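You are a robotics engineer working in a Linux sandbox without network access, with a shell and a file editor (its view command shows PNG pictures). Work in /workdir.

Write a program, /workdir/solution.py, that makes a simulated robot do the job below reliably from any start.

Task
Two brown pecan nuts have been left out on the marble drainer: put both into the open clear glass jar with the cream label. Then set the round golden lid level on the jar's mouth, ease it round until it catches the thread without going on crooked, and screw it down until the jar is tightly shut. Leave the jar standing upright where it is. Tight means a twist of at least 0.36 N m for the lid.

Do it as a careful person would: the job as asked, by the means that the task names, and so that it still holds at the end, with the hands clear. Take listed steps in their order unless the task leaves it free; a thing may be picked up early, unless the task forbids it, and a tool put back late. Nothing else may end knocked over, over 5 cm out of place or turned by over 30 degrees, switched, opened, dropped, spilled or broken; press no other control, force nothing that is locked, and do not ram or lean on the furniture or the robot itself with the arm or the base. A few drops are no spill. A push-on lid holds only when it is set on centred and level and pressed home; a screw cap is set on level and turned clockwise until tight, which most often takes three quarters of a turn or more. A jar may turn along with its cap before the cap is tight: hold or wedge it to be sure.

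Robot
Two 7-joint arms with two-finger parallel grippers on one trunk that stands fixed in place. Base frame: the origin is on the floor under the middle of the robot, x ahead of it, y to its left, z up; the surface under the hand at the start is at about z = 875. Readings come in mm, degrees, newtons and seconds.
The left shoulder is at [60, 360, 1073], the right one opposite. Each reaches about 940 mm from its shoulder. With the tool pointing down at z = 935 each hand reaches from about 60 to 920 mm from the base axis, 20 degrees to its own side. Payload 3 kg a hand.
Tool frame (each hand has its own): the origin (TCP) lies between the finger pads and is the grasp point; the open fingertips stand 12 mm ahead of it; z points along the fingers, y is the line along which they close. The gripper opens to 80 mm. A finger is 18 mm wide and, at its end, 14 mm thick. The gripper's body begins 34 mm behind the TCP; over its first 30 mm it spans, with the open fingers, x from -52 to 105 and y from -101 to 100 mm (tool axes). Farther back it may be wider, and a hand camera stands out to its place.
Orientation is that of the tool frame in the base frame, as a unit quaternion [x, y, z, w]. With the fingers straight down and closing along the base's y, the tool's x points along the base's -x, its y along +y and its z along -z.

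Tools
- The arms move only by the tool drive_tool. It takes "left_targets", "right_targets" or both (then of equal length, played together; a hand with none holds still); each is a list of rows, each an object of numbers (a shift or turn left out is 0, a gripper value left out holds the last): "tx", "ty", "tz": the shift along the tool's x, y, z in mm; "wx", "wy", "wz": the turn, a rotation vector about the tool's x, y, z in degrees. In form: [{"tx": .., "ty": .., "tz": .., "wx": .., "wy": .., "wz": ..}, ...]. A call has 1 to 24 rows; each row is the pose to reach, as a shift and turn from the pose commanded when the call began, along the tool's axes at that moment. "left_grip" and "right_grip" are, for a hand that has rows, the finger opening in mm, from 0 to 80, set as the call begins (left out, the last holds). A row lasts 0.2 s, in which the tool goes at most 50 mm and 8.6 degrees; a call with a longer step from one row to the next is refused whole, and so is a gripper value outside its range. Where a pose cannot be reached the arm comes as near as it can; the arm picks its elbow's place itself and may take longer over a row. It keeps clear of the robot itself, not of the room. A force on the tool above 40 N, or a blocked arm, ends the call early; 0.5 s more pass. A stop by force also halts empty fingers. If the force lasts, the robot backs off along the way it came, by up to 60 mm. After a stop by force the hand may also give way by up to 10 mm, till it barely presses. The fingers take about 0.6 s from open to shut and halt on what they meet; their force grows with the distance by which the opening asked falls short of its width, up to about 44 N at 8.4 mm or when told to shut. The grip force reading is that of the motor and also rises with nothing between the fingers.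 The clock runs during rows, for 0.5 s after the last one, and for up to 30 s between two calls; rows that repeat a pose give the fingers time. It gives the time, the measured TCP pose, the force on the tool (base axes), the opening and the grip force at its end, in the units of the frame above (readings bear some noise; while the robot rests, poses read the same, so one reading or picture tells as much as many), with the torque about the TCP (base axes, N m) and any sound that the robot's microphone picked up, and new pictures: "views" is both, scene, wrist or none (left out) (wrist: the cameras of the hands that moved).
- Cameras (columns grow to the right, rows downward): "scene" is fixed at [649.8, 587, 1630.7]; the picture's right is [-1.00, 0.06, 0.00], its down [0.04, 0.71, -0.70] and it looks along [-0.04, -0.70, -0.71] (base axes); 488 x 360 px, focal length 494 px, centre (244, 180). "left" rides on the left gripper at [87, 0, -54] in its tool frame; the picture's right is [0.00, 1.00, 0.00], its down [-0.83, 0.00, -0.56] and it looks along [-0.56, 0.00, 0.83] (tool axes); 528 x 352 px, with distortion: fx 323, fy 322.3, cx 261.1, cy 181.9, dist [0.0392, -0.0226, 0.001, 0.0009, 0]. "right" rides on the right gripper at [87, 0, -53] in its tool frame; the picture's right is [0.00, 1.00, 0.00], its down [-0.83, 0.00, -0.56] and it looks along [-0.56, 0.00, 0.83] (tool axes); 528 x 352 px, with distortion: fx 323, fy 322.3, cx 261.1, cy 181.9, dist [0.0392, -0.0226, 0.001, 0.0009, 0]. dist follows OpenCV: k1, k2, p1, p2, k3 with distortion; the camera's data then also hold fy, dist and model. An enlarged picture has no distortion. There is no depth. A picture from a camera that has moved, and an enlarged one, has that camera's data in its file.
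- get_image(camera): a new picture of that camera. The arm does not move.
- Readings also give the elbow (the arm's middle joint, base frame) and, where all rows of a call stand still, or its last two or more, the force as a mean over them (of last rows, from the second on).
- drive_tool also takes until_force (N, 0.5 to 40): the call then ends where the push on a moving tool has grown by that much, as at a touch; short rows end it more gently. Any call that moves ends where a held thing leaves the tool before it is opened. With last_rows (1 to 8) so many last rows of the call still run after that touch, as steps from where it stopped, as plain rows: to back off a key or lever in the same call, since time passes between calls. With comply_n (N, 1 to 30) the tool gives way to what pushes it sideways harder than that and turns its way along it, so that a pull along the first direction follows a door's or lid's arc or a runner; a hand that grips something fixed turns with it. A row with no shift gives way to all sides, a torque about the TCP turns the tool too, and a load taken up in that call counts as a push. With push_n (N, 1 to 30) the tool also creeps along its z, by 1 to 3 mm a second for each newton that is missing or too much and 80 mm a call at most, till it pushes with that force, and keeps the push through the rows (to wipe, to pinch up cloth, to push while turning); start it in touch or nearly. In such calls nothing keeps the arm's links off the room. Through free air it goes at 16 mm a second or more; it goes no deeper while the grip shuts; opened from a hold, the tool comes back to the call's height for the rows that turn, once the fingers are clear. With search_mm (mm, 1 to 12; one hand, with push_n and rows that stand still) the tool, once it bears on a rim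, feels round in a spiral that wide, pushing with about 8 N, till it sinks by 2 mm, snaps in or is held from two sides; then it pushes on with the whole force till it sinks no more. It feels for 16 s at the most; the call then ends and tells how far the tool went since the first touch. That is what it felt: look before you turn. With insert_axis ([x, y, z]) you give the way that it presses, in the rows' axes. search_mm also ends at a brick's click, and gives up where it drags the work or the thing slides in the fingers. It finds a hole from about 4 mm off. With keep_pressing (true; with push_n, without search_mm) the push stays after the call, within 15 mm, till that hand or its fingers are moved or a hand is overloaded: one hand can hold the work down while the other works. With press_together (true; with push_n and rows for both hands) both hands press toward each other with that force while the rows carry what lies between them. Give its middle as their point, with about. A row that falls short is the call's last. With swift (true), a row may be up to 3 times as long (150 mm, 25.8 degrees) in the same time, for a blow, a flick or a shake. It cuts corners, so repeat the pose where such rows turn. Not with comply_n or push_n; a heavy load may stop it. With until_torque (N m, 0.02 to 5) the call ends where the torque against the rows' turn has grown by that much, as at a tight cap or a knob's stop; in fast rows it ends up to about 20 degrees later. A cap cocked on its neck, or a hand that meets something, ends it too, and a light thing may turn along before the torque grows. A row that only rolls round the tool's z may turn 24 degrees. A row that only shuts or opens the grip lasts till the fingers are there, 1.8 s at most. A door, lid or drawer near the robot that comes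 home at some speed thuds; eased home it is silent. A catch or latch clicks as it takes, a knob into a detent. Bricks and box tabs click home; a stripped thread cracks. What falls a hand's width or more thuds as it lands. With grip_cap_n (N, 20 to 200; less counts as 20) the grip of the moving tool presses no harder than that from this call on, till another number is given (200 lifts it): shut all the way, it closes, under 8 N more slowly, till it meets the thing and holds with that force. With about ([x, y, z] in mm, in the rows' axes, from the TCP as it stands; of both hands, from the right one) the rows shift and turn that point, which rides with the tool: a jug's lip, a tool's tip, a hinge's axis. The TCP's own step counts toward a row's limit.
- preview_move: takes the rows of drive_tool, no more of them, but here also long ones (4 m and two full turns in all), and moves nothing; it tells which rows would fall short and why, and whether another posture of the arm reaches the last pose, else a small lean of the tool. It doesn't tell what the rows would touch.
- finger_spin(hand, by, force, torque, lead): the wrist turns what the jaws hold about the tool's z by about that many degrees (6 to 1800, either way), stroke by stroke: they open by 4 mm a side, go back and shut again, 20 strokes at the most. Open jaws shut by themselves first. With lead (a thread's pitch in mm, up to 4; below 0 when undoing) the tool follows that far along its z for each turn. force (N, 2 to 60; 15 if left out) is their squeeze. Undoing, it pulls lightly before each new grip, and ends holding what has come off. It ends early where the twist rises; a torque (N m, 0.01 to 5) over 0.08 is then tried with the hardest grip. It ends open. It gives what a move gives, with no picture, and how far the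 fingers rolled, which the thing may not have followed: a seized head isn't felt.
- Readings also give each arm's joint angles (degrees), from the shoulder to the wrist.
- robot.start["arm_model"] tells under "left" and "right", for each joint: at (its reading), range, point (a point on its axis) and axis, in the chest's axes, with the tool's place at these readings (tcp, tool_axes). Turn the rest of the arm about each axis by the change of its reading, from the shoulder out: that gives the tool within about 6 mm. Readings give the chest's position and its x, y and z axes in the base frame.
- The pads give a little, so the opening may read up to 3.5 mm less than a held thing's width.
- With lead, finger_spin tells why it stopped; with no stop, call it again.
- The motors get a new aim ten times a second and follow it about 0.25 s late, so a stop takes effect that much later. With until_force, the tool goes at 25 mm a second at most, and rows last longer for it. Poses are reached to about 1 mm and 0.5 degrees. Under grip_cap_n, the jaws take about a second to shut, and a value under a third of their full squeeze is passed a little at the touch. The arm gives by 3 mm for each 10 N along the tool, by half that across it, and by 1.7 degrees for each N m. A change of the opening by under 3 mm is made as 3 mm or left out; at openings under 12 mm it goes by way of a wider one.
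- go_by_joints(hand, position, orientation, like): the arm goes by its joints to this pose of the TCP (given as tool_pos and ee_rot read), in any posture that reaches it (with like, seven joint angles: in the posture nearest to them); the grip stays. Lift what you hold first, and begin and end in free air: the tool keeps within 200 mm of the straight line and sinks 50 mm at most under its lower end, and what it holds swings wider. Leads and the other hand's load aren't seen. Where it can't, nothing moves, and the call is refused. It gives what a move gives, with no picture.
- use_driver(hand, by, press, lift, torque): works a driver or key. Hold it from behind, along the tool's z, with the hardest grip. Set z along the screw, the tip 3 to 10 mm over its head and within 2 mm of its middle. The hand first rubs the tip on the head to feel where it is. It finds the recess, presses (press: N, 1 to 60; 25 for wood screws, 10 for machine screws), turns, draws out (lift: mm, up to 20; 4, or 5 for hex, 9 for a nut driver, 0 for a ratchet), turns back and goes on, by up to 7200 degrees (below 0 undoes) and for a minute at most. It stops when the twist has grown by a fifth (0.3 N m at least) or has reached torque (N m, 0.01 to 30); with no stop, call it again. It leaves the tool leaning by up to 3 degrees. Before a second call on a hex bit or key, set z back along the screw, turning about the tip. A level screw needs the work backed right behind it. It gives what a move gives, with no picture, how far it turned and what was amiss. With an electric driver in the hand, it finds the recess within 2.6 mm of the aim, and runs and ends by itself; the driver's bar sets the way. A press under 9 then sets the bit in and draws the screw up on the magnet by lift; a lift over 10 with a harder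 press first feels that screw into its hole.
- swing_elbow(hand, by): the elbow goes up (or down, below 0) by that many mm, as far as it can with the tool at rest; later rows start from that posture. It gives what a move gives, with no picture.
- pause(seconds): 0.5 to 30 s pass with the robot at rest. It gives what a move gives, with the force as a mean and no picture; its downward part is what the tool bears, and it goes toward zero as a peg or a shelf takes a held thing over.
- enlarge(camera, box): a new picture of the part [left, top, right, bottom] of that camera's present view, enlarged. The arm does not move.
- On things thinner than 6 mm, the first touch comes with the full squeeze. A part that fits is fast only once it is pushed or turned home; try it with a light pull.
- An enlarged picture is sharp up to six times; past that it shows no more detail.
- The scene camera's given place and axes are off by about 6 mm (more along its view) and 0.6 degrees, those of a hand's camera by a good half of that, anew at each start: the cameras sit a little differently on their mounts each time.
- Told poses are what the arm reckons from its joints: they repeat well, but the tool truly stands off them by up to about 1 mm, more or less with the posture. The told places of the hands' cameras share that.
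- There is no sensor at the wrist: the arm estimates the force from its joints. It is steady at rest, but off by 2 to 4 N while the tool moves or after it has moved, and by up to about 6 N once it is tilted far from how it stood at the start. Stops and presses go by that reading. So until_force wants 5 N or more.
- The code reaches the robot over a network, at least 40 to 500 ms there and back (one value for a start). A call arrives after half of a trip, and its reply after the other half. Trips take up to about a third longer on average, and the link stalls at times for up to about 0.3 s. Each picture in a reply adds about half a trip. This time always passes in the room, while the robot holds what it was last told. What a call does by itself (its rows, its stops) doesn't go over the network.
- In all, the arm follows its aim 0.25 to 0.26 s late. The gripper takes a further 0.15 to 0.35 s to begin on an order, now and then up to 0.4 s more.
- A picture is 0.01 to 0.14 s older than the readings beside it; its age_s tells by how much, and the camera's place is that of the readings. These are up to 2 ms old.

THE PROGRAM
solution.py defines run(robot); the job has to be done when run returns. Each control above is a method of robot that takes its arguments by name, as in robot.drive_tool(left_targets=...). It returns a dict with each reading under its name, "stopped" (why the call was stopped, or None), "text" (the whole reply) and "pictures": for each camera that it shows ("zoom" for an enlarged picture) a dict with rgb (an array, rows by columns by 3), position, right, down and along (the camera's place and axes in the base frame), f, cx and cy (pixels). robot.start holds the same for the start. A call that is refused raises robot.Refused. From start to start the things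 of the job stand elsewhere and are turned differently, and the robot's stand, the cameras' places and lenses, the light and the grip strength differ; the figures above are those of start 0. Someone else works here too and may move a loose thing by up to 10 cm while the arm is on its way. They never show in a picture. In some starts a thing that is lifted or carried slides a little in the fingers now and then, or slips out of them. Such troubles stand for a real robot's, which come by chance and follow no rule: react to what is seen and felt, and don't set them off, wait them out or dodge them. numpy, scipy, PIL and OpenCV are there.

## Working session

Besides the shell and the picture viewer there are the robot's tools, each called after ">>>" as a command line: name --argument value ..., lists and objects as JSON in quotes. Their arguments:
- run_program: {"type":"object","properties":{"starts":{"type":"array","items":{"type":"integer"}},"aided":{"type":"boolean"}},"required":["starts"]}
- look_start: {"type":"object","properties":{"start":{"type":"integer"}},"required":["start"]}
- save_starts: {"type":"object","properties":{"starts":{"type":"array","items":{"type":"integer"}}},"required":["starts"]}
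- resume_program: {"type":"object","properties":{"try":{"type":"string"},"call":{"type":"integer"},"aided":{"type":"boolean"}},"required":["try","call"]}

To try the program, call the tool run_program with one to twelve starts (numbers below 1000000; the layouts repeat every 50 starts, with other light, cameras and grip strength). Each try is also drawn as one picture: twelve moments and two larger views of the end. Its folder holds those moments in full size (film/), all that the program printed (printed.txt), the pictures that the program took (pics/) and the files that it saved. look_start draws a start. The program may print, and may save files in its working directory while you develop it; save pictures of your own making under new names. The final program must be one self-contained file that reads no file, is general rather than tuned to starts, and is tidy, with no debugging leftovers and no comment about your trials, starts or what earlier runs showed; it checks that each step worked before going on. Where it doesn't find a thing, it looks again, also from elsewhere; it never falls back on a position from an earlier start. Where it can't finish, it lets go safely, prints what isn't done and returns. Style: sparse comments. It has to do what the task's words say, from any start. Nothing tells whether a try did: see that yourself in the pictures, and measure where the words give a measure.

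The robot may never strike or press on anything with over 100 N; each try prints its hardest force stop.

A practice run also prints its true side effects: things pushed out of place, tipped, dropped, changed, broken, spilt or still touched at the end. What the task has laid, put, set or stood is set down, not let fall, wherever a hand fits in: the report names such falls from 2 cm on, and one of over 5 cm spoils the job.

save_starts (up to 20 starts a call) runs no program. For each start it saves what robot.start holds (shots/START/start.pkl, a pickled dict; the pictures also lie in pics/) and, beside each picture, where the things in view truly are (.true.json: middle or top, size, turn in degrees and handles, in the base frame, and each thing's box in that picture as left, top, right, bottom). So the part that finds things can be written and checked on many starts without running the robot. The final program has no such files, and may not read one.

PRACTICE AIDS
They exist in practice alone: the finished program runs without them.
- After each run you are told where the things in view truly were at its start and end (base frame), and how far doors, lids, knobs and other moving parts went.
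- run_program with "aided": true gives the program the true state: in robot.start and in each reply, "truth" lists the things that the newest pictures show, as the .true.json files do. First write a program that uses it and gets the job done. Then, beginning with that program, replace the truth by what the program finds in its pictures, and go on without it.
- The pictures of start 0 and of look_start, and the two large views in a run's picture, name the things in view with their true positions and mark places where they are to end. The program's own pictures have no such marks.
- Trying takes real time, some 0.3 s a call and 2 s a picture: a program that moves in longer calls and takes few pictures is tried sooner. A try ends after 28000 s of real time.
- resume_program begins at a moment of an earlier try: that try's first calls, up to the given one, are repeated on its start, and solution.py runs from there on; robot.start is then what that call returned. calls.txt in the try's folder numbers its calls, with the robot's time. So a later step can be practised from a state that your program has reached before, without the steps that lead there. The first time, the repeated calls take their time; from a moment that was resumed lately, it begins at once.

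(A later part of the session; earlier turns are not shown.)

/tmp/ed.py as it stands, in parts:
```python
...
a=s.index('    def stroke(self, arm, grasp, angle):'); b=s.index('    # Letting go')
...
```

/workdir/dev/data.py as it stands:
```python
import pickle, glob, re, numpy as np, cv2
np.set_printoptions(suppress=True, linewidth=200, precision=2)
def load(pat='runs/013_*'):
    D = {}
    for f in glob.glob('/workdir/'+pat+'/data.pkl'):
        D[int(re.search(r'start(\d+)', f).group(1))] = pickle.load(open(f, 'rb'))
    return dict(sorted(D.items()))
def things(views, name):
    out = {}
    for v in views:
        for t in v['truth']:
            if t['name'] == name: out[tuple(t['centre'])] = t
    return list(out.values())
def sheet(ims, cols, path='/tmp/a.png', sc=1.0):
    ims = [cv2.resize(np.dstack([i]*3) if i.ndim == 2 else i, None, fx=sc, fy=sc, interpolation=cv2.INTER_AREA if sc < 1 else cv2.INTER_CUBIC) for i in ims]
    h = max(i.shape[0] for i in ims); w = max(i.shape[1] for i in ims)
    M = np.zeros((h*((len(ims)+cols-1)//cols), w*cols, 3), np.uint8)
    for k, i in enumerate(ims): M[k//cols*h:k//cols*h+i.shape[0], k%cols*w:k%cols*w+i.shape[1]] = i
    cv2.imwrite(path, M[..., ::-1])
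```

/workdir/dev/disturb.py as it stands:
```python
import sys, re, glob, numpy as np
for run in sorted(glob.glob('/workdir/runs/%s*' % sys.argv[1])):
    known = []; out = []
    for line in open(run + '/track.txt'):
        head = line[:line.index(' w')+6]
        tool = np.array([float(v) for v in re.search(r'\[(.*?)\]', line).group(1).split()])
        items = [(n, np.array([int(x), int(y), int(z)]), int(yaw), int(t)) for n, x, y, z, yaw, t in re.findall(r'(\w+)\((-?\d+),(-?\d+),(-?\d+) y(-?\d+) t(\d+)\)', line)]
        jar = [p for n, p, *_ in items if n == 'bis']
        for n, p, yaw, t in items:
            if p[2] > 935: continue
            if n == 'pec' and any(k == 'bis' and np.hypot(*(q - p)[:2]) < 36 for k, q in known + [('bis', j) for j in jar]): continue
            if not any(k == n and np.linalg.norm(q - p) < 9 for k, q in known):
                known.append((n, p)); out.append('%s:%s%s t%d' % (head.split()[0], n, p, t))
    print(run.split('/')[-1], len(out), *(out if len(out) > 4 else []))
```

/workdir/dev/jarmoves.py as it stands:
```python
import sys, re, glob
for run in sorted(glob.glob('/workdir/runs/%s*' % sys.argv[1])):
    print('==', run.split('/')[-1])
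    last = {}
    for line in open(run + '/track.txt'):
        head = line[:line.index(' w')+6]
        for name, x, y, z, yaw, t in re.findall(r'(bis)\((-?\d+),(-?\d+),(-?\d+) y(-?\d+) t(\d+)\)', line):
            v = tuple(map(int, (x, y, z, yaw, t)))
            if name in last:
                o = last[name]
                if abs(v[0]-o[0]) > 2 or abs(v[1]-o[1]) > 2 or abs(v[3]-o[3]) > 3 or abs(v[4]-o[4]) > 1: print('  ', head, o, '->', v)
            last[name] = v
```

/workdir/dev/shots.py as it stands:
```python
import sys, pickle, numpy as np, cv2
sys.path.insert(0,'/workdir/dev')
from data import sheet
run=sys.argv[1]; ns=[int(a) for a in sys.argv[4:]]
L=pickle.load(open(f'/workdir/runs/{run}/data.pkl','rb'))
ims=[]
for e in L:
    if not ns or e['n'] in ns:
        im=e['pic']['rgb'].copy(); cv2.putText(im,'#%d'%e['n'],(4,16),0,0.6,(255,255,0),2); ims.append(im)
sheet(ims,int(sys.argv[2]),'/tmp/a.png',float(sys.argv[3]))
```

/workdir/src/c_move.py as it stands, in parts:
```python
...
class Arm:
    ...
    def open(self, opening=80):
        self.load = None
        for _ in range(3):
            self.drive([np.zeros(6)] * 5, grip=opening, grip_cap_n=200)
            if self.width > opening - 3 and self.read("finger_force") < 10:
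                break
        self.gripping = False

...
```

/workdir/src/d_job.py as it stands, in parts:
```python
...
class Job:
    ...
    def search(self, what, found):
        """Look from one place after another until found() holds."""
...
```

>>> run_program --starts '[10,11,12,13,16,17,18,19,50,53,56,59]' --aided true

```text
start 10: the program ran to its end; ended at 267 s after 135 calls; force stops 0; side effects: none; picture: runs/031_start10/film.png
truly, at the start (base frame, mm): pecan nut middle [635.0, -11.0, 887.0], turned 75.0 degrees; biscuit jar middle [531.0, 30.0, 929.0], turned -90.0 degrees; pecan nut middle [556.0, 109.0, 887.0], turned 110.0 degrees; sink tap middle [794.0, -462.0, 1176.0], turned to 0.0 degrees (shut 0.0, open 120.0); spare wall tap middle [839.0, 106.0, 1162.0], turned to 0.0 degrees (shut 0.0, open 120.0); lid middle [700.0, 30.0, 882.0], turned -90.0 degrees
truly, at the end (base frame, mm): pecan nut middle [549.0, 25.0, 893.0], turned 122.0 degrees; biscuit jar middle [531.0, 30.0, 929.0], turned -88.0 degrees; pecan nut middle [522.0, 34.0, 890.0], turned 86.0 degrees; lid middle [531.0, 30.0, 979.0], turned 6.0 degrees; spare wall tap middle [839.0, 106.0, 1162.0], turned to 0.0 degrees (shut 0.0, open 120.0); blue sink cloth middle [855.0, -17.0, 877.0], its own corners [[816.0, 118.0, 876.0], [796.0, -140.0, 876.0], [800.0, -141.0, 878.0], [826.0, 115.0, 881.0]], 51% lying open
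truly, parts that move: sink tap turns from 0 (shut) to 120 (open) degrees: 0 at the start, 0 to 0 on the way, 0 at the end; spare wall tap turns from 0 (shut) to 120 (open) degrees: 0 at the start, 0 to 0 on the way, 0 at the end
Both nuts are in the jar and its lid is tight.
   stroke twist 0.69 turned 273 [532.4  29.6 985.2] lid(532,30,979 y4 t1) bis(531,30,929 y-89 t1)
seat tries 1 cpu 14.9 wall 895

start 11: the program ran to its end; ended at 1391 s after 541 calls; force stops 0; side effects: none; picture: runs/031_start11/film.png
truly, at the start (base frame, mm): pecan nut middle [729.0, -139.0, 887.0], turned -105.0 degrees; biscuit jar middle [511.0, 55.0, 929.0], turned 31.0 degrees; pecan nut middle [671.0, 255.0, 887.0], turned -82.0 degrees; spare wall tap middle [789.0, 56.0, 1162.0], turned to 0.0 degrees (shut 0.0, open 120.0); lid middle [650.0, -20.0, 882.0], turned -90.0 degrees; blue sink cloth middle [805.0, -67.0, 877.0], its own corners [[766.0, 68.0, 876.0], [746.0, -190.0, 876.0], [750.0, -191.0, 878.0], [776.0, 65.0, 881.0]], 51% lying open; front right pan grate middle [465.0, 539.0, 886.0], turned -90.0 degrees; dish sponge middle [798.0, 185.0, 913.0]; front right burner cap middle [465.0, 539.0, 887.0], turned -90.0 degrees
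truly, at the end (base frame, mm): pecan nut middle [506.0, 56.0, 911.0], turned -106.0 degrees; biscuit jar middle [511.0, 55.0, 929.0], turned 31.0 degrees; pecan nut middle [505.0, 56.0, 890.0], turned -72.0 degrees; spare wall tap middle [789.0, 56.0, 1162.0], turned to 0.0 degrees (shut 0.0, open 120.0); lid middle [650.0, -20.0, 882.0], turned -90.0 degrees; front right pan grate middle [465.0, 539.0, 886.0], turned -90.0 degrees; front right burner cap middle [465.0, 539.0, 887.0], turned -90.0 degrees; dish soap bottle middle [854.0, 71.0, 967.0], turned -80.0 degrees; dish sponge middle [798.0, 185.0, 913.0]; sponge caddy middle [805.0, 175.0, 896.0], turned -86.0 degrees; blue sink cloth middle [799.0, -67.0, 877.0], its own corners [[768.0, 71.0, 876.0], [731.0, -185.0, 876.0], [734.0, -187.0, 878.0], [778.0, 67.0, 878.0]], 52% lying open
truly, parts that move: spare wall tap turns from 0 (shut) to 120 (open) degrees: 0 at the start, 0 to 0 on the way, 0 at the end; oven lamp switch turns from 0 (shut) to 30 (open) degrees: -0 at the start, -0 to -0 on the way, -0 at the end; back left burner knob turns from 0 (shut) to 160 (open) degrees: 0 at the start, 0 to 0 on the way, 0 at the end
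While putting the nuts into the jar: a nut could not be found.
While putting the nuts into the jar: a nut could not be found.
While putting the nuts into the jar: a nut could not be found.
While putting the nuts into the jar: a nut could not be found.
While putting the nuts into the jar: a nut could not be found.
While putting the nuts into the jar: a nut could not be found.
While putting the nuts into the jar: a nut could not be found.
While putting the nuts into the jar: a nut could not be found.
While putting the nuts into the jar: a nut could not be found.
While putting the nuts into the jar: a nut could not be found.
While putting the nuts into the jar: a nut could not be found.
While putting the nuts into the jar: a nut could not be found.
While putting the nuts into the jar: a nut could not be found.
While putting the nuts into the jar: a nut could not be found.
Not done: putting the nuts into the jar, setting the lid on, screwing the lid tight.
seat tries 0 cpu 83.9 wall 3085

start 12: the program ran to its end; ended at 262 s after 141 calls; force stops 0; side effects: none; picture: runs/031_start12/film.png
truly, at the start (base frame, mm): pecan nut middle [734.0, -150.0, 887.0], turned -158.0 degrees; biscuit jar middle [530.0, -94.0, 930.0], turned 134.0 degrees; pecan nut middle [620.0, 56.0, 887.0], turned 86.0 degrees
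truly, at the end (base frame, mm): pecan nut middle [550.0, -105.0, 890.0], turned -120.0 degrees; biscuit jar middle [532.0, -94.0, 929.0], turned 134.0 degrees; pecan nut middle [526.0, -91.0, 890.0], turned 83.0 degrees; lid middle [532.0, -94.0, 979.0], turned 14.0 degrees; spare wall tap middle [839.0, 106.0, 1162.0], turned to 0.0 degrees (shut 0.0, open 120.0)
truly, parts that move: front right burner knob turns from 0 (shut) to 160 (open) degrees: 0 at the start, 0 to 0 on the way, 0 at the end; back right burner knob turns from 0 (shut) to 160 (open) degrees: 0 at the start, 0 to 0 on the way, 0 at the end; oven knob turns from 0 (shut) to 170 (open) degrees: 0 at the start, 0 to 0 on the way, 0 at the end; spare wall tap turns from 0 (shut) to 120 (open) degrees: 0 at the start, 0 to 0 on the way, 0 at the end
Both nuts are in the jar and its lid is tight.
   stroke twist 0.62 turned 261 [532.3 -93.8 985.3] lid(532,-94,979 y13 t0) bis(532,-94,929 y134 t0)
seat tries 1 cpu 10.1 wall 992

start 13: the program ran to its end; ended at 260 s after 137 calls; force stops 0; side effects: none; picture: runs/031_start13/film.png
truly, at the start (base frame, mm): pecan nut middle [642.0, -155.0, 887.0], turned 155.0 degrees; biscuit jar middle [476.0, 18.0, 929.0], turned 152.0 degrees; pecan nut middle [606.0, 170.0, 887.0], turned -152.0 degrees; spare wall tap middle [739.0, 6.0, 1162.0], turned to 0.0 degrees (shut 0.0, open 120.0); sink tap middle [694.0, -562.0, 1176.0], turned to 0.0 degrees (shut 0.0, open 120.0); dish sponge middle [748.0, 135.0, 913.0]; lid middle [600.0, -70.0, 882.0], turned -90.0 degrees; blue sink cloth middle [755.0, -117.0, 877.0], its own corners [[716.0, 18.0, 876.0], [696.0, -240.0, 876.0], [700.0, -241.0, 878.0], [726.0, 15.0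, 881.0]], 51% lying open; back right pan grate middle [635.0, 489.0, 886.0], turned -90.0 degrees
truly, at the end (base frame, mm): pecan nut middle [482.0, 37.0, 890.0], turned -173.0 degrees; biscuit jar middle [479.0, 18.0, 929.0], turned 155.0 degrees; pecan nut middle [483.0, 9.0, 890.0], turned -159.0 degrees; lid middle [479.0, 18.0, 979.0], turned -2.0 degrees; dish sponge middle [748.0, 135.0, 913.0]; glass stove lid middle [577.0, 607.0, 918.0], turned to -0.0 degrees (shut 0.0, open 93.0); sponge caddy middle [755.0, 125.0, 896.0], turned -86.0 degrees; blue sink cloth middle [755.0, -117.0, 877.0], its own corners [[716.0, 18.0, 876.0], [696.0, -240.0, 876.0], [700.0, -241.0, 878.0], [726.0, 15.0, 881.0]], 51% lying open; dish soap bottle middle [804.0, 21.0, 967.0], turned -80.0 degrees; back right pan grate middle [635.0, 489.0, 886.0], turned -90.0 degrees
truly, parts that move: spare wall tap turns from 0 (shut) to 120 (open) degrees: 0 at the start, 0 to 0 on the way, 0 at the end; sink tap turns from 0 (shut) to 120 (open) degrees: 0 at the start, 0 to 0 on the way, 0 at the end; glass stove lid turns from 0 (shut) to 93 (open) degrees: -0 at the start, -0 to -0 on the way, -0 at the end; oven lamp switch turns from 0 (shut) to 30 (open) degrees: -0 at the start, -0 to -0 on the way, -0 at the end
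Both nuts are in the jar and its lid is tight.
   stroke twist 0.70 turned 269 [478.6  17.8 984.6] lid(480,18,979 y-4 t0) bis(480,18,929 y152 t0)
seat tries 1 cpu 8.8 wall 801

start 16: the program ran to its end; ended at 266 s after 133 calls; force stops 0; side effects: none; picture: runs/031_start16/film.png
truly, at the start (base frame, mm): pecan nut middle [607.0, -213.0, 887.0], turned 125.0 degrees; biscuit jar middle [542.0, 50.0, 929.0], turned 160.0 degrees; pecan nut middle [694.0, 198.0, 887.0], turned 73.0 degrees; spare wall tap middle [839.0, 56.0, 1162.0], turned to 0.0 degrees (shut 0.0, open 120.0); lid middle [700.0, -20.0, 882.0], turned -90.0 degrees
truly, at the end (base frame, mm): pecan nut middle [552.0, 67.0, 890.0], turned 126.0 degrees; biscuit jar middle [545.0, 51.0, 929.0], turned 161.0 degrees; pecan nut middle [549.0, 36.0, 890.0], turned -37.0 degrees; lid middle [545.0, 51.0, 979.0], turned 4.0 degrees; front right pan grate middle [515.0, 539.0, 886.0], turned -90.0 degrees; front right burner cap middle [515.0, 539.0, 887.0], turned -90.0 degrees; spare wall tap middle [839.0, 56.0, 1162.0], turned to 0.0 degrees (shut 0.0, open 120.0); dish sponge middle [848.0, 185.0, 913.0]; sponge caddy middle [855.0, 175.0, 896.0], turned -86.0 degrees; blue sink cloth middle [855.0, -67.0, 877.0], its own corners [[816.0, 68.0, 876.0], [796.0, -190.0, 876.0], [800.0, -191.0, 878.0], [826.0, 65.0, 881.0]], 51% lying open
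truly, parts that move: spare wall tap turns from 0 (shut) to 120 (open) degrees: 0 at the start, 0 to 0 on the way, 0 at the end; oven lamp switch turns from 0 (shut) to 30 (open) degrees: -0 at the start, -0 to -0 on the way, -0 at the end
Both nuts are in the jar and its lid is tight.
   stroke twist 0.63 turned 273 [545.   50.  984.9] lid(545,50,979 y3 t0) bis(545,50,929 y160 t0)
seat tries 1 cpu 9.3 wall 809

start 17: the program ran to its end; ended at 310 s after 146 calls; force stops 0; side effects: none; picture: runs/031_start17/film.png
truly, at the start (base frame, mm): pecan nut middle [626.0, -65.0, 887.0], turned 71.0 degrees; biscuit jar middle [531.0, 126.0, 929.0], turned -52.0 degrees; pecan nut middle [695.0, 163.0, 887.0], turned 123.0 degrees; spare wall tap middle [839.0, 56.0, 1162.0], turned to 0.0 degrees (shut 0.0, open 120.0); front right pan grate middle [515.0, 539.0, 886.0], turned -90.0 degrees; front right burner cap middle [515.0, 539.0, 887.0], turned -90.0 degrees; front right burner knob middle [370.0, 497.0, 878.0], turned to 0.0 degrees (shut 0.0, open 160.0)
truly, at the end (base frame, mm): pecan nut middle [536.0, 104.0, 890.0], turned -7.0 degrees; biscuit jar middle [531.0, 123.0, 929.0], turned -51.0 degrees; pecan nut middle [535.0, 136.0, 890.0], turned 124.0 degrees; lid middle [531.0, 123.0, 979.0], turned 11.0 degrees; front right burner knob middle [370.0, 497.0, 878.0], turned to 0.0 degrees (shut 0.0, open 160.0); front right pan grate middle [515.0, 539.0, 886.0], turned -90.0 degrees; spare wall tap middle [839.0, 56.0, 1162.0], turned to 0.0 degrees (shut 0.0, open 120.0); dish sponge middle [848.0, 185.0, 913.0]; sponge caddy middle [855.0, 175.0, 896.0], turned -86.0 degrees
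truly, parts that move: spare wall tap turns from 0 (shut) to 120 (open) degrees: 0 at the start, 0 to 0 on the way, 0 at the end; front right burner knob turns from 0 (shut) to 160 (open) degrees: 0 at the start, 0 to 0 on the way, 0 at the end; oven lamp switch turns from 0 (shut) to 30 (open) degrees: -0 at the start, -0 to -0 on the way, -0 at the end
Both nuts are in the jar and its lid is tight.
   stroke twist 0.65 turned 265 [530.1 122.6 985.3] lid(531,123,979 y10 t0) bis(531,123,929 y-52 t0)
seat tries 1 cpu 10.4 wall 985

start 18: the program ran to its end; ended at 300 s after 136 calls; force stops 0; side effects: none; picture: runs/031_start18/film.png
truly, at the start (base frame, mm): pecan nut middle [628.0, -122.0, 887.0], turned 84.0 degrees; biscuit jar middle [521.0, 84.0, 929.0], turned -145.0 degrees; pecan nut middle [626.0, 164.0, 887.0], turned 68.0 degrees; spare wall tap middle [789.0, 56.0, 1162.0], turned to 0.0 degrees (shut 0.0, open 120.0); lid middle [650.0, -20.0, 882.0], turned -90.0 degrees; blue sink cloth middle [805.0, -67.0, 877.0], its own corners [[766.0, 68.0, 876.0], [746.0, -190.0, 876.0], [750.0, -191.0, 878.0], [776.0, 65.0, 881.0]], 51% lying open
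truly, at the end (base frame, mm): pecan nut middle [540.0, 78.0, 890.0], turned 63.0 degrees; biscuit jar middle [521.0, 81.0, 929.0], turned -145.0 degrees; pecan nut middle [516.0, 95.0, 890.0], turned 82.0 degrees; lid middle [521.0, 81.0, 979.0], turned 2.0 degrees; spare wall tap middle [789.0, 56.0, 1162.0], turned to 0.0 degrees (shut 0.0, open 120.0); dish sponge middle [798.0, 185.0, 913.0]; sponge caddy middle [805.0, 175.0, 896.0], turned -86.0 degrees; dish soap bottle middle [854.0, 71.0, 967.0], turned -80.0 degrees; blue sink cloth middle [805.0, -67.0, 877.0], its own corners [[766.0, 68.0, 876.0], [746.0, -190.0, 876.0], [750.0, -191.0, 878.0], [776.0, 65.0, 881.0]], 51% lying open
truly, parts that move: spare wall tap turns from 0 (shut) to 120 (open) degrees: 0 at the start, 0 to 0 on the way, 0 at the end; oven lamp switch turns from 0 (shut) to 30 (open) degrees: -0 at the start, -0 to -0 on the way, -0 at the end
Both nuts are in the jar and its lid is tight.
   stroke twist 0.73 turned 273 [521.3  81.3 984.9] lid(522,81,979 y1 t0) bis(522,81,929 y-147 t0)
seat tries 1 cpu 10.8 wall 1038

start 19: the program ran to its end; ended at 257 s after 131 calls; force stops 0; side effects: none; picture: runs/031_start19/film.png
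truly, at the start (base frame, mm): pecan nut middle [513.0, -136.0, 887.0], turned 126.0 degrees; biscuit jar middle [478.0, -42.0, 930.0], turned 59.0 degrees; pecan nut middle [498.0, 103.0, 887.0], turned -16.0 degrees; sink tap middle [744.0, -512.0, 1176.0], turned to 0.0 degrees (shut 0.0, open 120.0); spare wall tap middle [789.0, 56.0, 1162.0], turned to 0.0 degrees (shut 0.0, open 120.0); dish sponge middle [798.0, 185.0, 913.0]; lid middle [650.0, -20.0, 882.0], turned -90.0 degrees; dish soap bottle middle [854.0, 71.0, 967.0], turned -80.0 degrees; sponge caddy middle [805.0, 175.0, 896.0], turned -86.0 degrees
truly, at the end (base frame, mm): pecan nut middle [491.0, -50.0, 890.0], turned -49.0 degrees; biscuit jar middle [479.0, -41.0, 930.0], turned 58.0 degrees; lid middle [481.0, -41.0, 980.0], turned -1.0 degrees; blue sink cloth middle [805.0, -66.0, 877.0], its own corners [[766.0, 69.0, 876.0], [746.0, -190.0, 876.0], [750.0, -191.0, 878.0], [776.0, 65.0, 881.0]], 51% lying open
truly, parts that move: sink tap turns from 0 (shut) to 120 (open) degrees: 0 at the start, 0 to 0 on the way, 0 at the end; spare wall tap turns from 0 (shut) to 120 (open) degrees: 0 at the start, 0 to 0 on the way, 0 at the end; front right burner knob turns from 0 (shut) to 160 (open) degrees: 0 at the start, 0 to 0 on the way, 0 at the end; back right burner knob turns from 0 (shut) to 160 (open) degrees: 0 at the start, 0 to 0 on the way, 0 at the end; oven knob turns from 0 (shut) to 170 (open) degrees: 0 at the start, 0 to 0 on the way, 0 at the end; back left burner knob turns from 0 (shut) to 160 (open) degrees: 0 at the start, 0 to 0 on the way, 0 at the end
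Both nuts are in the jar and its lid is tight.
   stroke twist 0.62 turned 273 [480.9 -42.  985. ] lid(480,-42,980 y-3 t1) bis(479,-42,930 y57 t1)
seat tries 1 cpu 12.1 wall 954

start 50: the program ran to its end; ended at 292 s after 152 calls; force stops 0; side effects: none; picture: runs/031_start50/film.png
truly, at the start (base frame, mm): pecan nut middle [615.0, -36.0, 887.0], turned 151.0 degrees; biscuit jar middle [565.0, 59.0, 929.0], turned 92.0 degrees; pecan nut middle [752.0, 144.0, 887.0], turned -4.0 degrees; spare wall tap middle [839.0, 56.0, 1162.0], turned to 0.0 degrees (shut 0.0, open 120.0); lid middle [700.0, -20.0, 882.0], turned -90.0 degrees; blue sink cloth middle [855.0, -67.0, 877.0], its own corners [[816.0, 68.0, 876.0], [796.0, -190.0, 876.0], [800.0, -191.0, 878.0], [826.0, 65.0, 881.0]], 51% lying open
truly, at the end (base frame, mm): pecan nut middle [555.0, 52.0, 890.0], turned 151.0 degrees; biscuit jar middle [566.0, 59.0, 929.0], turned 98.0 degrees; pecan nut middle [585.0, 60.0, 890.0], turned 115.0 degrees; lid middle [566.0, 59.0, 979.0], turned 5.0 degrees; spare wall tap middle [839.0, 56.0, 1162.0], turned to 0.0 degrees (shut 0.0, open 120.0); dish sponge middle [848.0, 185.0, 913.0]; sponge caddy middle [855.0, 175.0, 896.0], turned -86.0 degrees; blue sink cloth middle [855.0, -67.0, 877.0], its own corners [[816.0, 68.0, 876.0], [796.0, -190.0, 876.0], [800.0, -191.0, 878.0], [826.0, 65.0, 881.0]], 51% lying open; dish soap bottle middle [904.0, 71.0, 967.0], turned -80.0 degrees
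truly, parts that move: spare wall tap turns from 0 (shut) to 120 (open) degrees: 0 at the start, 0 to 0 on the way, 0 at the end; oven lamp switch turns from 0 (shut) to 30 (open) degrees: -0 at the start, -0 to -0 on the way, -0 at the end
Both nuts are in the jar and its lid is tight.
   stroke twist 0.76 turned 278 [568.4  59.7 985.1] lid(567,59,979 y-2 t0) bis(567,59,929 y91 t0)
seat tries 1 cpu 10.1 wall 970

start 53: the program ran to its end; ended at 259 s after 139 calls; force stops 0; side effects: none; picture: runs/031_start53/film.png
truly, at the start (base frame, mm): pecan nut middle [644.0, -267.0, 887.0], turned 139.0 degrees; biscuit jar middle [499.0, -34.0, 929.0], turned 113.0 degrees; pecan nut middle [522.0, 152.0, 887.0], turned -105.0 degrees; spare wall tap middle [789.0, 6.0, 1162.0], turned to 0.0 degrees (shut 0.0, open 120.0); dish sponge middle [798.0, 135.0, 913.0]; sponge caddy middle [805.0, 125.0, 896.0], turned -86.0 degrees; dish soap bottle middle [854.0, 21.0, 967.0], turned -80.0 degrees; lid middle [650.0, -70.0, 882.0], turned -90.0 degrees; back right pan grate middle [685.0, 489.0, 886.0], turned -90.0 degrees; back right burner cap middle [685.0, 489.0, 887.0], turned -90.0 degrees
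truly, at the end (base frame, mm): biscuit jar middle [506.0, -32.0, 929.0], turned 116.0 degrees; pecan nut middle [512.0, -32.0, 890.0], turned -85.0 degrees; lid middle [506.0, -32.0, 979.0], turned 5.0 degrees; spare wall tap middle [789.0, 6.0, 1162.0], turned to 0.0 degrees (shut 0.0, open 120.0); sink tap middle [744.0, -562.0, 1176.0], turned to 0.0 degrees (shut 0.0, open 120.0); blue sink cloth middle [805.0, -116.0, 877.0], its own corners [[766.0, 19.0, 876.0], [746.0, -240.0, 876.0], [750.0, -241.0, 878.0], [776.0, 15.0, 881.0]], 51% lying open; dish sponge middle [798.0, 135.0, 913.0]
truly, parts that move: spare wall tap turns from 0 (shut) to 120 (open) degrees: 0 at the start, 0 to 0 on the way, 0 at the end; glass stove lid turns from 0 (shut) to 93 (open) degrees: -0 at the start, -0 to -0 on the way, -0 at the end; sink tap turns from 0 (shut) to 120 (open) degrees: 0 at the start, 0 to 0 on the way, 0 at the end
Both nuts are in the jar and its lid is tight.
   stroke twist 0.63 turned 271 [504.8 -32.9 984.5] lid(506,-33,979 y4 t0) bis(506,-33,929 y115 t0)
seat tries 1 cpu 9.6 wall 818

start 56: the program ran to its end; ended at 300 s after 141 calls; force stops 0; side effects: none; picture: runs/031_start56/film.png
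truly, at the start (base frame, mm): pecan nut middle [703.0, -124.0, 887.0], turned -6.0 degrees; biscuit jar middle [503.0, -86.0, 929.0], turned 135.0 degrees; pecan nut middle [722.0, 63.0, 887.0], turned 13.0 degrees; sink tap middle [744.0, -512.0, 1176.0], turned to 0.0 degrees (shut 0.0, open 120.0); spare wall tap middle [789.0, 56.0, 1162.0], turned to 0.0 degrees (shut 0.0, open 120.0)
truly, at the end (base frame, mm): pecan nut middle [506.0, -96.0, 890.0], turned 0.0 degrees; biscuit jar middle [505.0, -87.0, 929.0], turned 135.0 degrees; pecan nut middle [490.0, -73.0, 890.0], turned 40.0 degrees; lid middle [505.0, -87.0, 979.0], turned 3.0 degrees; spare wall tap middle [789.0, 56.0, 1162.0], turned to 0.0 degrees (shut 0.0, open 120.0); blue sink cloth middle [805.0, -67.0, 877.0], its own corners [[766.0, 68.0, 876.0], [746.0, -190.0, 876.0], [750.0, -191.0, 878.0], [776.0, 65.0, 881.0]], 51% lying open
truly, parts that move: sink tap turns from 0 (shut) to 120 (open) degrees: 0 at the start, 0 to 0 on the way, 0 at the end; spare wall tap turns from 0 (shut) to 120 (open) degrees: 0 at the start, 0 to 0 on the way, 0 at the end; front right burner knob turns from 0 (shut) to 160 (open) degrees: 0 at the start, 0 to 0 on the way, 0 at the end; back right burner knob turns from 0 (shut) to 160 (open) degrees: 0 at the start, 0 to 0 on the way, 0 at the end; oven knob turns from 0 (shut) to 170 (open) degrees: 0 at the start, 0 to 0 on the way, 0 at the end; back left burner knob turns from 0 (shut) to 160 (open) degrees: 0 at the start, 0 to 0 on the way, 0 at the end
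Both nuts are in the jar and its lid is tight.
   stroke twist 0.69 turned 272 [506.4 -87.3 985.1] lid(505,-87,979 y2 t0) bis(505,-87,929 y134 t0)
seat tries 1 cpu 9.0 wall 1118

start 59: the program ran to its end; ended at 257 s after 132 calls; force stops 0; side effects: none; picture: runs/031_start59/film.png
truly, at the start (base frame, mm): pecan nut middle [613.0, -184.0, 887.0], turned -61.0 degrees; biscuit jar middle [584.0, -82.0, 929.0], turned -91.0 degrees; pecan nut middle [750.0, 128.0, 887.0], turned -31.0 degrees; sink tap middle [794.0, -512.0, 1176.0], turned to 0.0 degrees (shut 0.0, open 120.0); spare wall tap middle [839.0, 56.0, 1162.0], turned to 0.0 degrees (shut 0.0, open 120.0); lid middle [700.0, -20.0, 882.0], turned -90.0 degrees
truly, at the end (base frame, mm): pecan nut middle [603.0, -69.0, 890.0], turned -47.0 degrees; biscuit jar middle [587.0, -81.0, 929.0], turned -85.0 degrees; pecan nut middle [576.0, -94.0, 890.0], turned 141.0 degrees; lid middle [587.0, -81.0, 979.0], turned 13.0 degrees; spare wall tap middle [839.0, 56.0, 1162.0], turned to 0.0 degrees (shut 0.0, open 120.0); blue sink cloth middle [855.0, -67.0, 877.0], its own corners [[816.0, 68.0, 876.0], [796.0, -190.0, 876.0], [800.0, -191.0, 878.0], [826.0, 65.0, 881.0]], 51% lying open; dish soap bottle middle [904.0, 71.0, 967.0], turned -80.0 degrees
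truly, parts that move: sink tap turns from 0 (shut) to 120 (open) degrees: 0 at the start, 0 to 0 on the way, 0 at the end; spare wall tap turns from 0 (shut) to 120 (open) degrees: 0 at the start, 0 to 0 on the way, 0 at the end
Both nuts are in the jar and its lid is tight.
   stroke twist 0.62 turned 265 [585.9 -80.6 984.7] lid(587,-81,979 y11 t0) bis(587,-81,929 y-87 t0)
seat tries 1 cpu 10.3 wall 890
```

```bash
cd /workdir; python3 dev/disturb.py 031; python3 dev/jarmoves.py 031
```

```text
031_start10 4
031_start11 4
031_start12 4
031_start13 4
031_start16 4
031_start17 4
031_start18 4
031_start19 4
031_start50 4
031_start53 4
031_start56 4
031_start59 4
== 031_start10
== 031_start11
== 031_start12
   #76 t=133.9 drive r [533. -94. 990.] w66.1 (531, -94, 930, 135, 2) -> (533, -93, 929, 135, 0)
== 031_start13
== 031_start16
== 031_start17
   #75 t=156.1 drive l [530. 123. 991.] w67.0 (531, 126, 929, -52, 0) -> (530, 123, 930, -52, 0)
== 031_start18
== 031_start19
== 031_start50
   #150 t=289.7 drive r [484.  59. 954.] w80.0 (568, 60, 929, 93, 0) -> (566, 59, 929, 98, 0)
== 031_start53
   #99 t=175.4 drive l [494. -32. 954.] w79.8 (502, -34, 929, 114, 0) -> (506, -33, 929, 118, 0)
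== 031_start56
== 031_start59
   #90 t=167.2 drive l [576. -80. 955.] w80.0 (585, -82, 929, -91, 0) -> (587, -81, 929, -86, 0)
```

```bash
cd /workdir && cut -c1-200 runs/031_start11/log.txt | head -40; grep count_nuts runs/031_start11/log.txt | tr '\n' ' '; grep -h count_nuts runs/031_start[!1]*/log.txt runs/031_start1[!1]*/log.txt | tr '\n' ' '
```

```text
#3 t=5.4 look l [ 450.    1. 1230.] y-0 l0 w80 q3 24: ring[ 0.8 -1.7](1.00) lid[ 3.1 -0.8  0.1](0.94) nut[0.  1.1](1.00)y1 nut[ 2.5 -0.3](1.00)y5
#6 t=12.8 look l [ 513.   54. 1040.] y-170 l-0 w80 q3 16: ring[-1.5 -1. ](1.00)
#8 t=16.9 look l [ 509.   54. 1040.] y-85 l-0 w80 q3 15: ring[ 0.6 -2.7](1.00) lid[ 1.6 -1.6  0.3](0.92)
#10 t=21.0 look l [ 512.   53. 1040.] y0 l-0 w80 q3 14: ring[ 1.3 -1.2](1.00) lid[ 3.7 -1.   0.1](0.89)
#14 t=32.0 look r [ 513.   54. 1040.] y170 l-0 w80 q3 7: ring[ 3.2 -0.9](0.92)
#16 t=36.1 look r [ 513.   54. 1040.] y85 l0 w80 q3 16: ring[-1.6 -2.3](0.92)
#18 t=40.2 look r [ 510.   51. 1040.] y-0 l-0 w80 q3 26: ring[-4.2  2.3](1.00) lid[-4.   2.1  0.1](0.89) nut[-2.7  3.1](0.69)y10
   get_ready [array([ 0. , -1.4, -0.2]), array([-1.1,  2.6,  2.3])] ring[-0.3  1. ](0.94) [0.3 0.2 0. ]
   plan_grasp left [668.3 258.1 890. ] -72 0 46 room 20.2
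   change_posture right [ 330. -440. 1200.] [-18. -51.   1. 143.   1.  88. -18.]
#22 t=51.3 look l [ 669.  258. 1026.] y-72 l0 w46 q3 15: nut[0.5 0.1](0.86)y3
   plan_grasp left [671.5 255.1 890. ] -73 0 46 room 15.3
#25 t=57.8 look l [672. 256. 935.] y-73 l-0 w46 q3 13: nut[ 1.2 -0.9](0.79)y4
   shut left [672.2 253.8 889.3] 21.3 17.1
#31 t=70.8 look l [ 511.   56. 1023.] y-73 l-0 w21 q3 3: ring[ 1.  -0.3](0.90) lid[ 1.5 -0.1  0.1](0.88)
   #34 fit in put_nut_in ring[ 1.2 -0.4](0.56) moved [ 0.2 -0.1  0. ] tilt [0.3 0.2]
   #35 t=77.4 drive_tool ['heard: thud']
#38 t=80.5 look l [ 531.   -9. 1065.] y-73 l-18 w80 q3 4: ring[ 0.6 -0.4](1.00) lid[1.3 0.  0.5](0.89)
   count_nuts 1 1.03
   plan_grasp right [ 731.5 -139.3  890. ] 80 0 46 room 25.7
   change_posture left [ 331.  440. 1200.] [-18. -51.   1. 143.   1.  88. -18.]
#42 t=91.0 look r [ 731. -140. 1022.] y80 l-1 w46 q3 16: lid[-0.5  2.3 -0.4](0.56) nut[-0.7  2. ](0.81)y-2
   plan_grasp right [ 728.3 -137.   890. ] 73 0 46 room 26.6
#45 t=97.7 look r [ 728. -136.  935.] y73 l-0 w46 q3 14: nut[-0.   2.5](0.71)y-4
   shut right [ 728.8 -136.5  890.1] 21.1 17.7
#53 t=113.3 look r [ 511.   54. 1025.] y74 l-0 w21 q3 24: ring[-0.1  1.2](0.96)
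   #57 fit in put_nut_in ring[0.4 1.2](0.53) moved [0.5 0.  0. ] tilt [0.3 0.2]
#62 t=130.0 look l [ 577.   56. 1065.] y0 l-18 w80 q3 32: ring[ 1.2 -0.5](1.00) lid[ 1.9 -0.3  0.5](0.85)
   count_nuts 1 1.27
#65 t=137.8 look l [ 452.    0. 1230.] y0 l-0 w80 q3 54: ring[ 0.6 -0.1](1.00) lid[1.5 0.2 0. ](0.94)
#68 t=145.8 look r [ 451.   -1. 1229.] y-0 l0 w80 q3 41: ring[-0.5  1.4](1.00) lid[0.  1.1 0.2](0.93)
#71 t=152.7 look l [ 461.  201. 1200.] y-35 l-0 w80 q3 20: ring[0.7 0.2](0.99) lid[ 1.8 -0.4 -0.4](0.94)
#74 t=158.8 look r [ 460. -199. 1200.] y35 l0 w80 q3 12: ring[0.7 3.4](0.94) lid[ 0.4  1.7 -0.2](0.93)
#77 t=165.9 look l [ 549.  228. 1160.] y-85 l0 w80 q3 8: ring[ 1.2 -0.9](0.90) lid[ 2.1 -0.2 -0.6](0.93)
#80 t=173.8 look r [ 551. -230. 1160.] y85 l0 w80 q3 0: ring[-0.1  4. ](0.81) lid[ 0.2  1.2 -0.3](0.94)
#83 t=181.5 look l [ 520.   20. 1129.] y-0 l0 w80 q3 49: ring[ 0.5 -0.5](1.00) lid[ 1.3 -0.4  0.1](0.88)
#86 t=189.4 look r [ 521.  -21. 1129.] y0 l0 w80 q3 36: ring[-0.7  1.4](1.00) lid[-0.3  1.   0.1](0.90)
#90 t=199.9 look l [ 560.  -60. 1179.] y-150 l-0 w80 q3 22: ring[0.  0.7](0.85)
#93 t=211.0 look r [ 561.   59. 1177.] y150 l0 w80 q3 13: ring[-0.7  1.2](0.93)
While putting the nuts into the jar: a nut could not be found.
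   count_nuts 1 1.03    count_nuts 1 1.27    count_nuts 1 1.28    count_nuts 1 1.28    count_nuts 1 1.26    count_nuts 1 1.26    count_nuts 1 1.28    count_nuts 1 1.29    count_nuts 1 1.29    count_nuts 1 1.27    count_nuts 1 1.27    count_nuts 1 1.26    count_nuts 1 1.27    count_nuts 1 1.27    count_nuts 1 1.27    count_nuts 1 1.1    count_nuts 2 2.18    count_nuts 1 1.01    count_nuts 2 2.16    count_nuts 1 1.0    count_nuts 2 2.0    count_nuts 1 1.04    count_nuts 2 2.12    count_nuts 1 1.07    count_nuts 2 2.06    count_nuts 1 1.11    count_nuts 2 2.21    count_nuts 1 1.07    count_nuts 2 2.04    count_nuts 1 0.83    count_nuts 2 1.85    count_nuts 1 0.97    count_nuts 2 1.99    count_nuts 1 1.02    count_nuts 2 2.11    count_nuts 1 1.09    count_nuts 2 1.88 
```

```bash
cd /workdir && python3 dev/shots.py 031_start11 3 1 38 62 65 77 80 90
```

```text
(no output)
```

View /tmp/a.png

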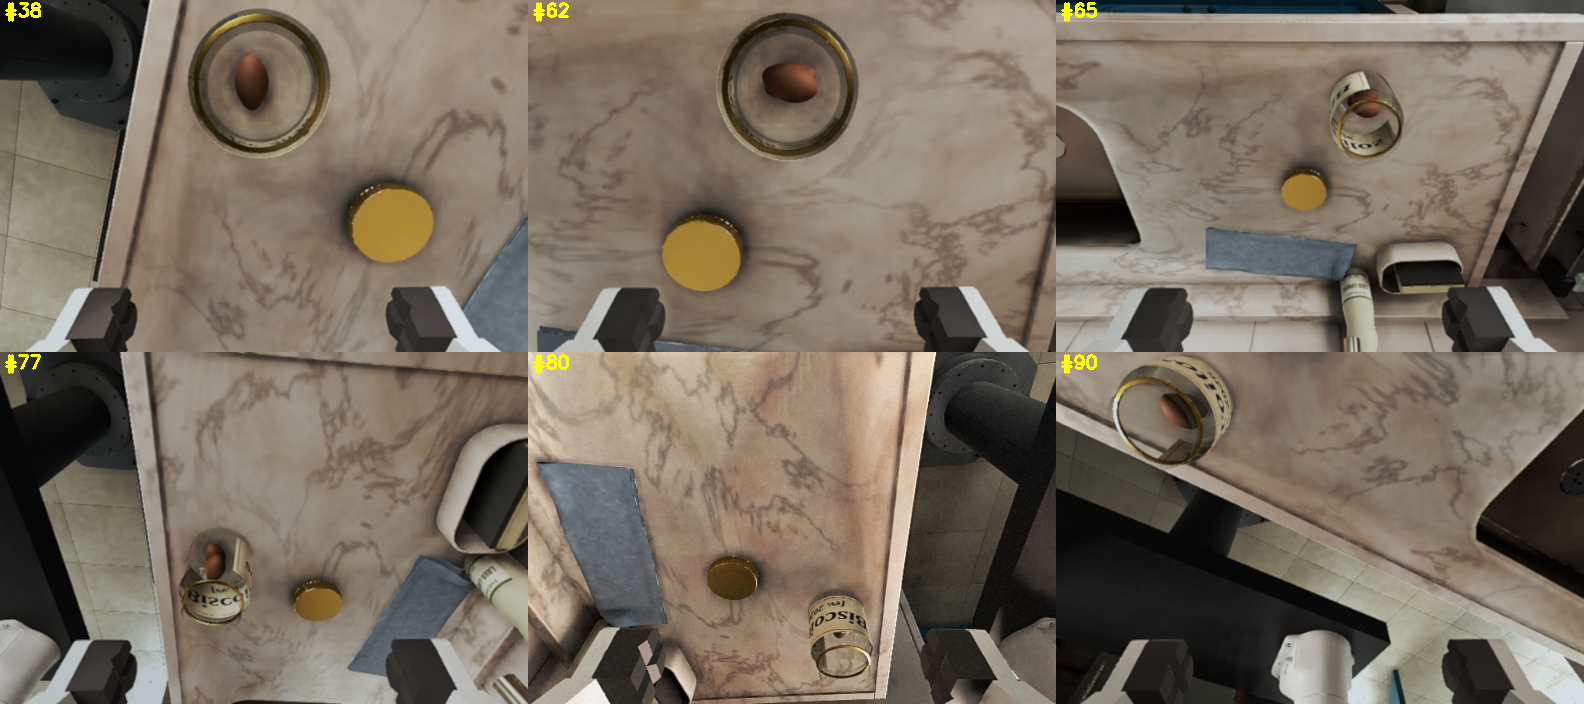

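```bash
cd /workdir && cat > dev/slides.py <<'EOF'
import sys, re, glob, numpy as np
for run in sorted(sum((glob.glob('/workdir/runs/%s*' % a) for a in sys.argv[1:]), [])):
    out = []; cur = []
    for line in open(run + '/track.txt'):
        w = float(re.search(r' w([\d.]+)', line).group(1))
        tool = np.array([float(v) for v in re.search(r'\[(.*?)\]', line).group(1).split()])
        items = [(n, np.array([int(x), int(y), int(z)]), int(yaw), int(t)) for n, x, y, z, yaw, t in re.findall(r'(\w+)\((-?\d+),(-?\d+),(-?\d+) y(-?\d+) t(\d+)\)', line)]
        near = [(np.linalg.norm(p - tool), n, p - tool, t) for n, p, yaw, t in items if (n == 'pec' and w < 44 or n == 'lid' and 60 < w < 70) and np.linalg.norm(p - tool) < 30]
        if near: cur.append(min(near, key=lambda a: a[0]) + (w,))
        elif cur:
            d = [c[0] for c in cur]
            out.append('%s w%.0f d%.0f-%.0f' % (cur[0][1], cur[0][4], min(d), max(d))); cur = []
    print(run.split('/')[-1], ' | '.join(out[:3]))
EOF
python3 dev/slides.py 029 031
```

```text
029_start0 pec w21 d2-3 | pec w21 d3-8 | lid w67 d6-8
029_start1 pec w21 d2-2 | pec w40 d4-5 | lid w67 d7-9
029_start14 pec w21 d4-6 | pec w21 d2-5 | lid w66 d7-7
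029_start15 pec w21 d2-3 | pec w21 d2-3 | lid w67 d7-7
029_start2 pec w21 d3-4 | pec w21 d3-4 | lid w67 d7-8
029_start3 pec w21 d1-3 | pec w21 d2-3 | lid w66 d7-8
029_start4 pec w21 d5-5 | pec w22 d2-3 | lid w68 d7-8
029_start5 pec w21 d2-3 | pec w21 d5-6 | lid w67 d7-8
029_start6 pec w21 d2-2 | pec w21 d4-5 | lid w67 d7-8
029_start7 pec w21 d2-3 | pec w21 d3-4 | lid w67 d7-8
029_start8 pec w21 d2-3 | pec w40 d4-4 | lid w68 d7-8
029_start9 pec w21 d3-4 | pec w21 d2-2 | lid w66 d6-8
031_start10 pec w21 d4-5 | pec w39 d2-3 | lid w67 d8-9
031_start11 pec w21 d3-5 | pec w21 d3-4
031_start12 pec w40 d2-3 | pec w21 d1-2 | lid w66 d7-8
031_start13 pec w21 d2-3 | pec w21 d2-5 | lid w68 d8-9
031_start16 pec w21 d3-6 | pec w21 d2-3 | lid w68 d7-8
031_start17 pec w21 d4-7 | pec w21 d4-7 | lid w67 d7-9
031_start18 pec w21 d4-7 | pec w21 d4-4 | lid w67 d7-8
031_start19 pec w21 d4-9 | pec w25 d4-9 | lid w67 d7-8
031_start50 pec w21 d2-4 | pec w21 d3-4 | lid w67 d7-8
031_start53 pec w21 d2-3 | pec w21 d3-5 | lid w66 d7-8
031_start56 pec w21 d2-3 | pec w21 d4-5 | lid w67 d7-8
031_start59 pec w21 d3-5 | pec w21 d4-5 | lid w66 d7-8
```

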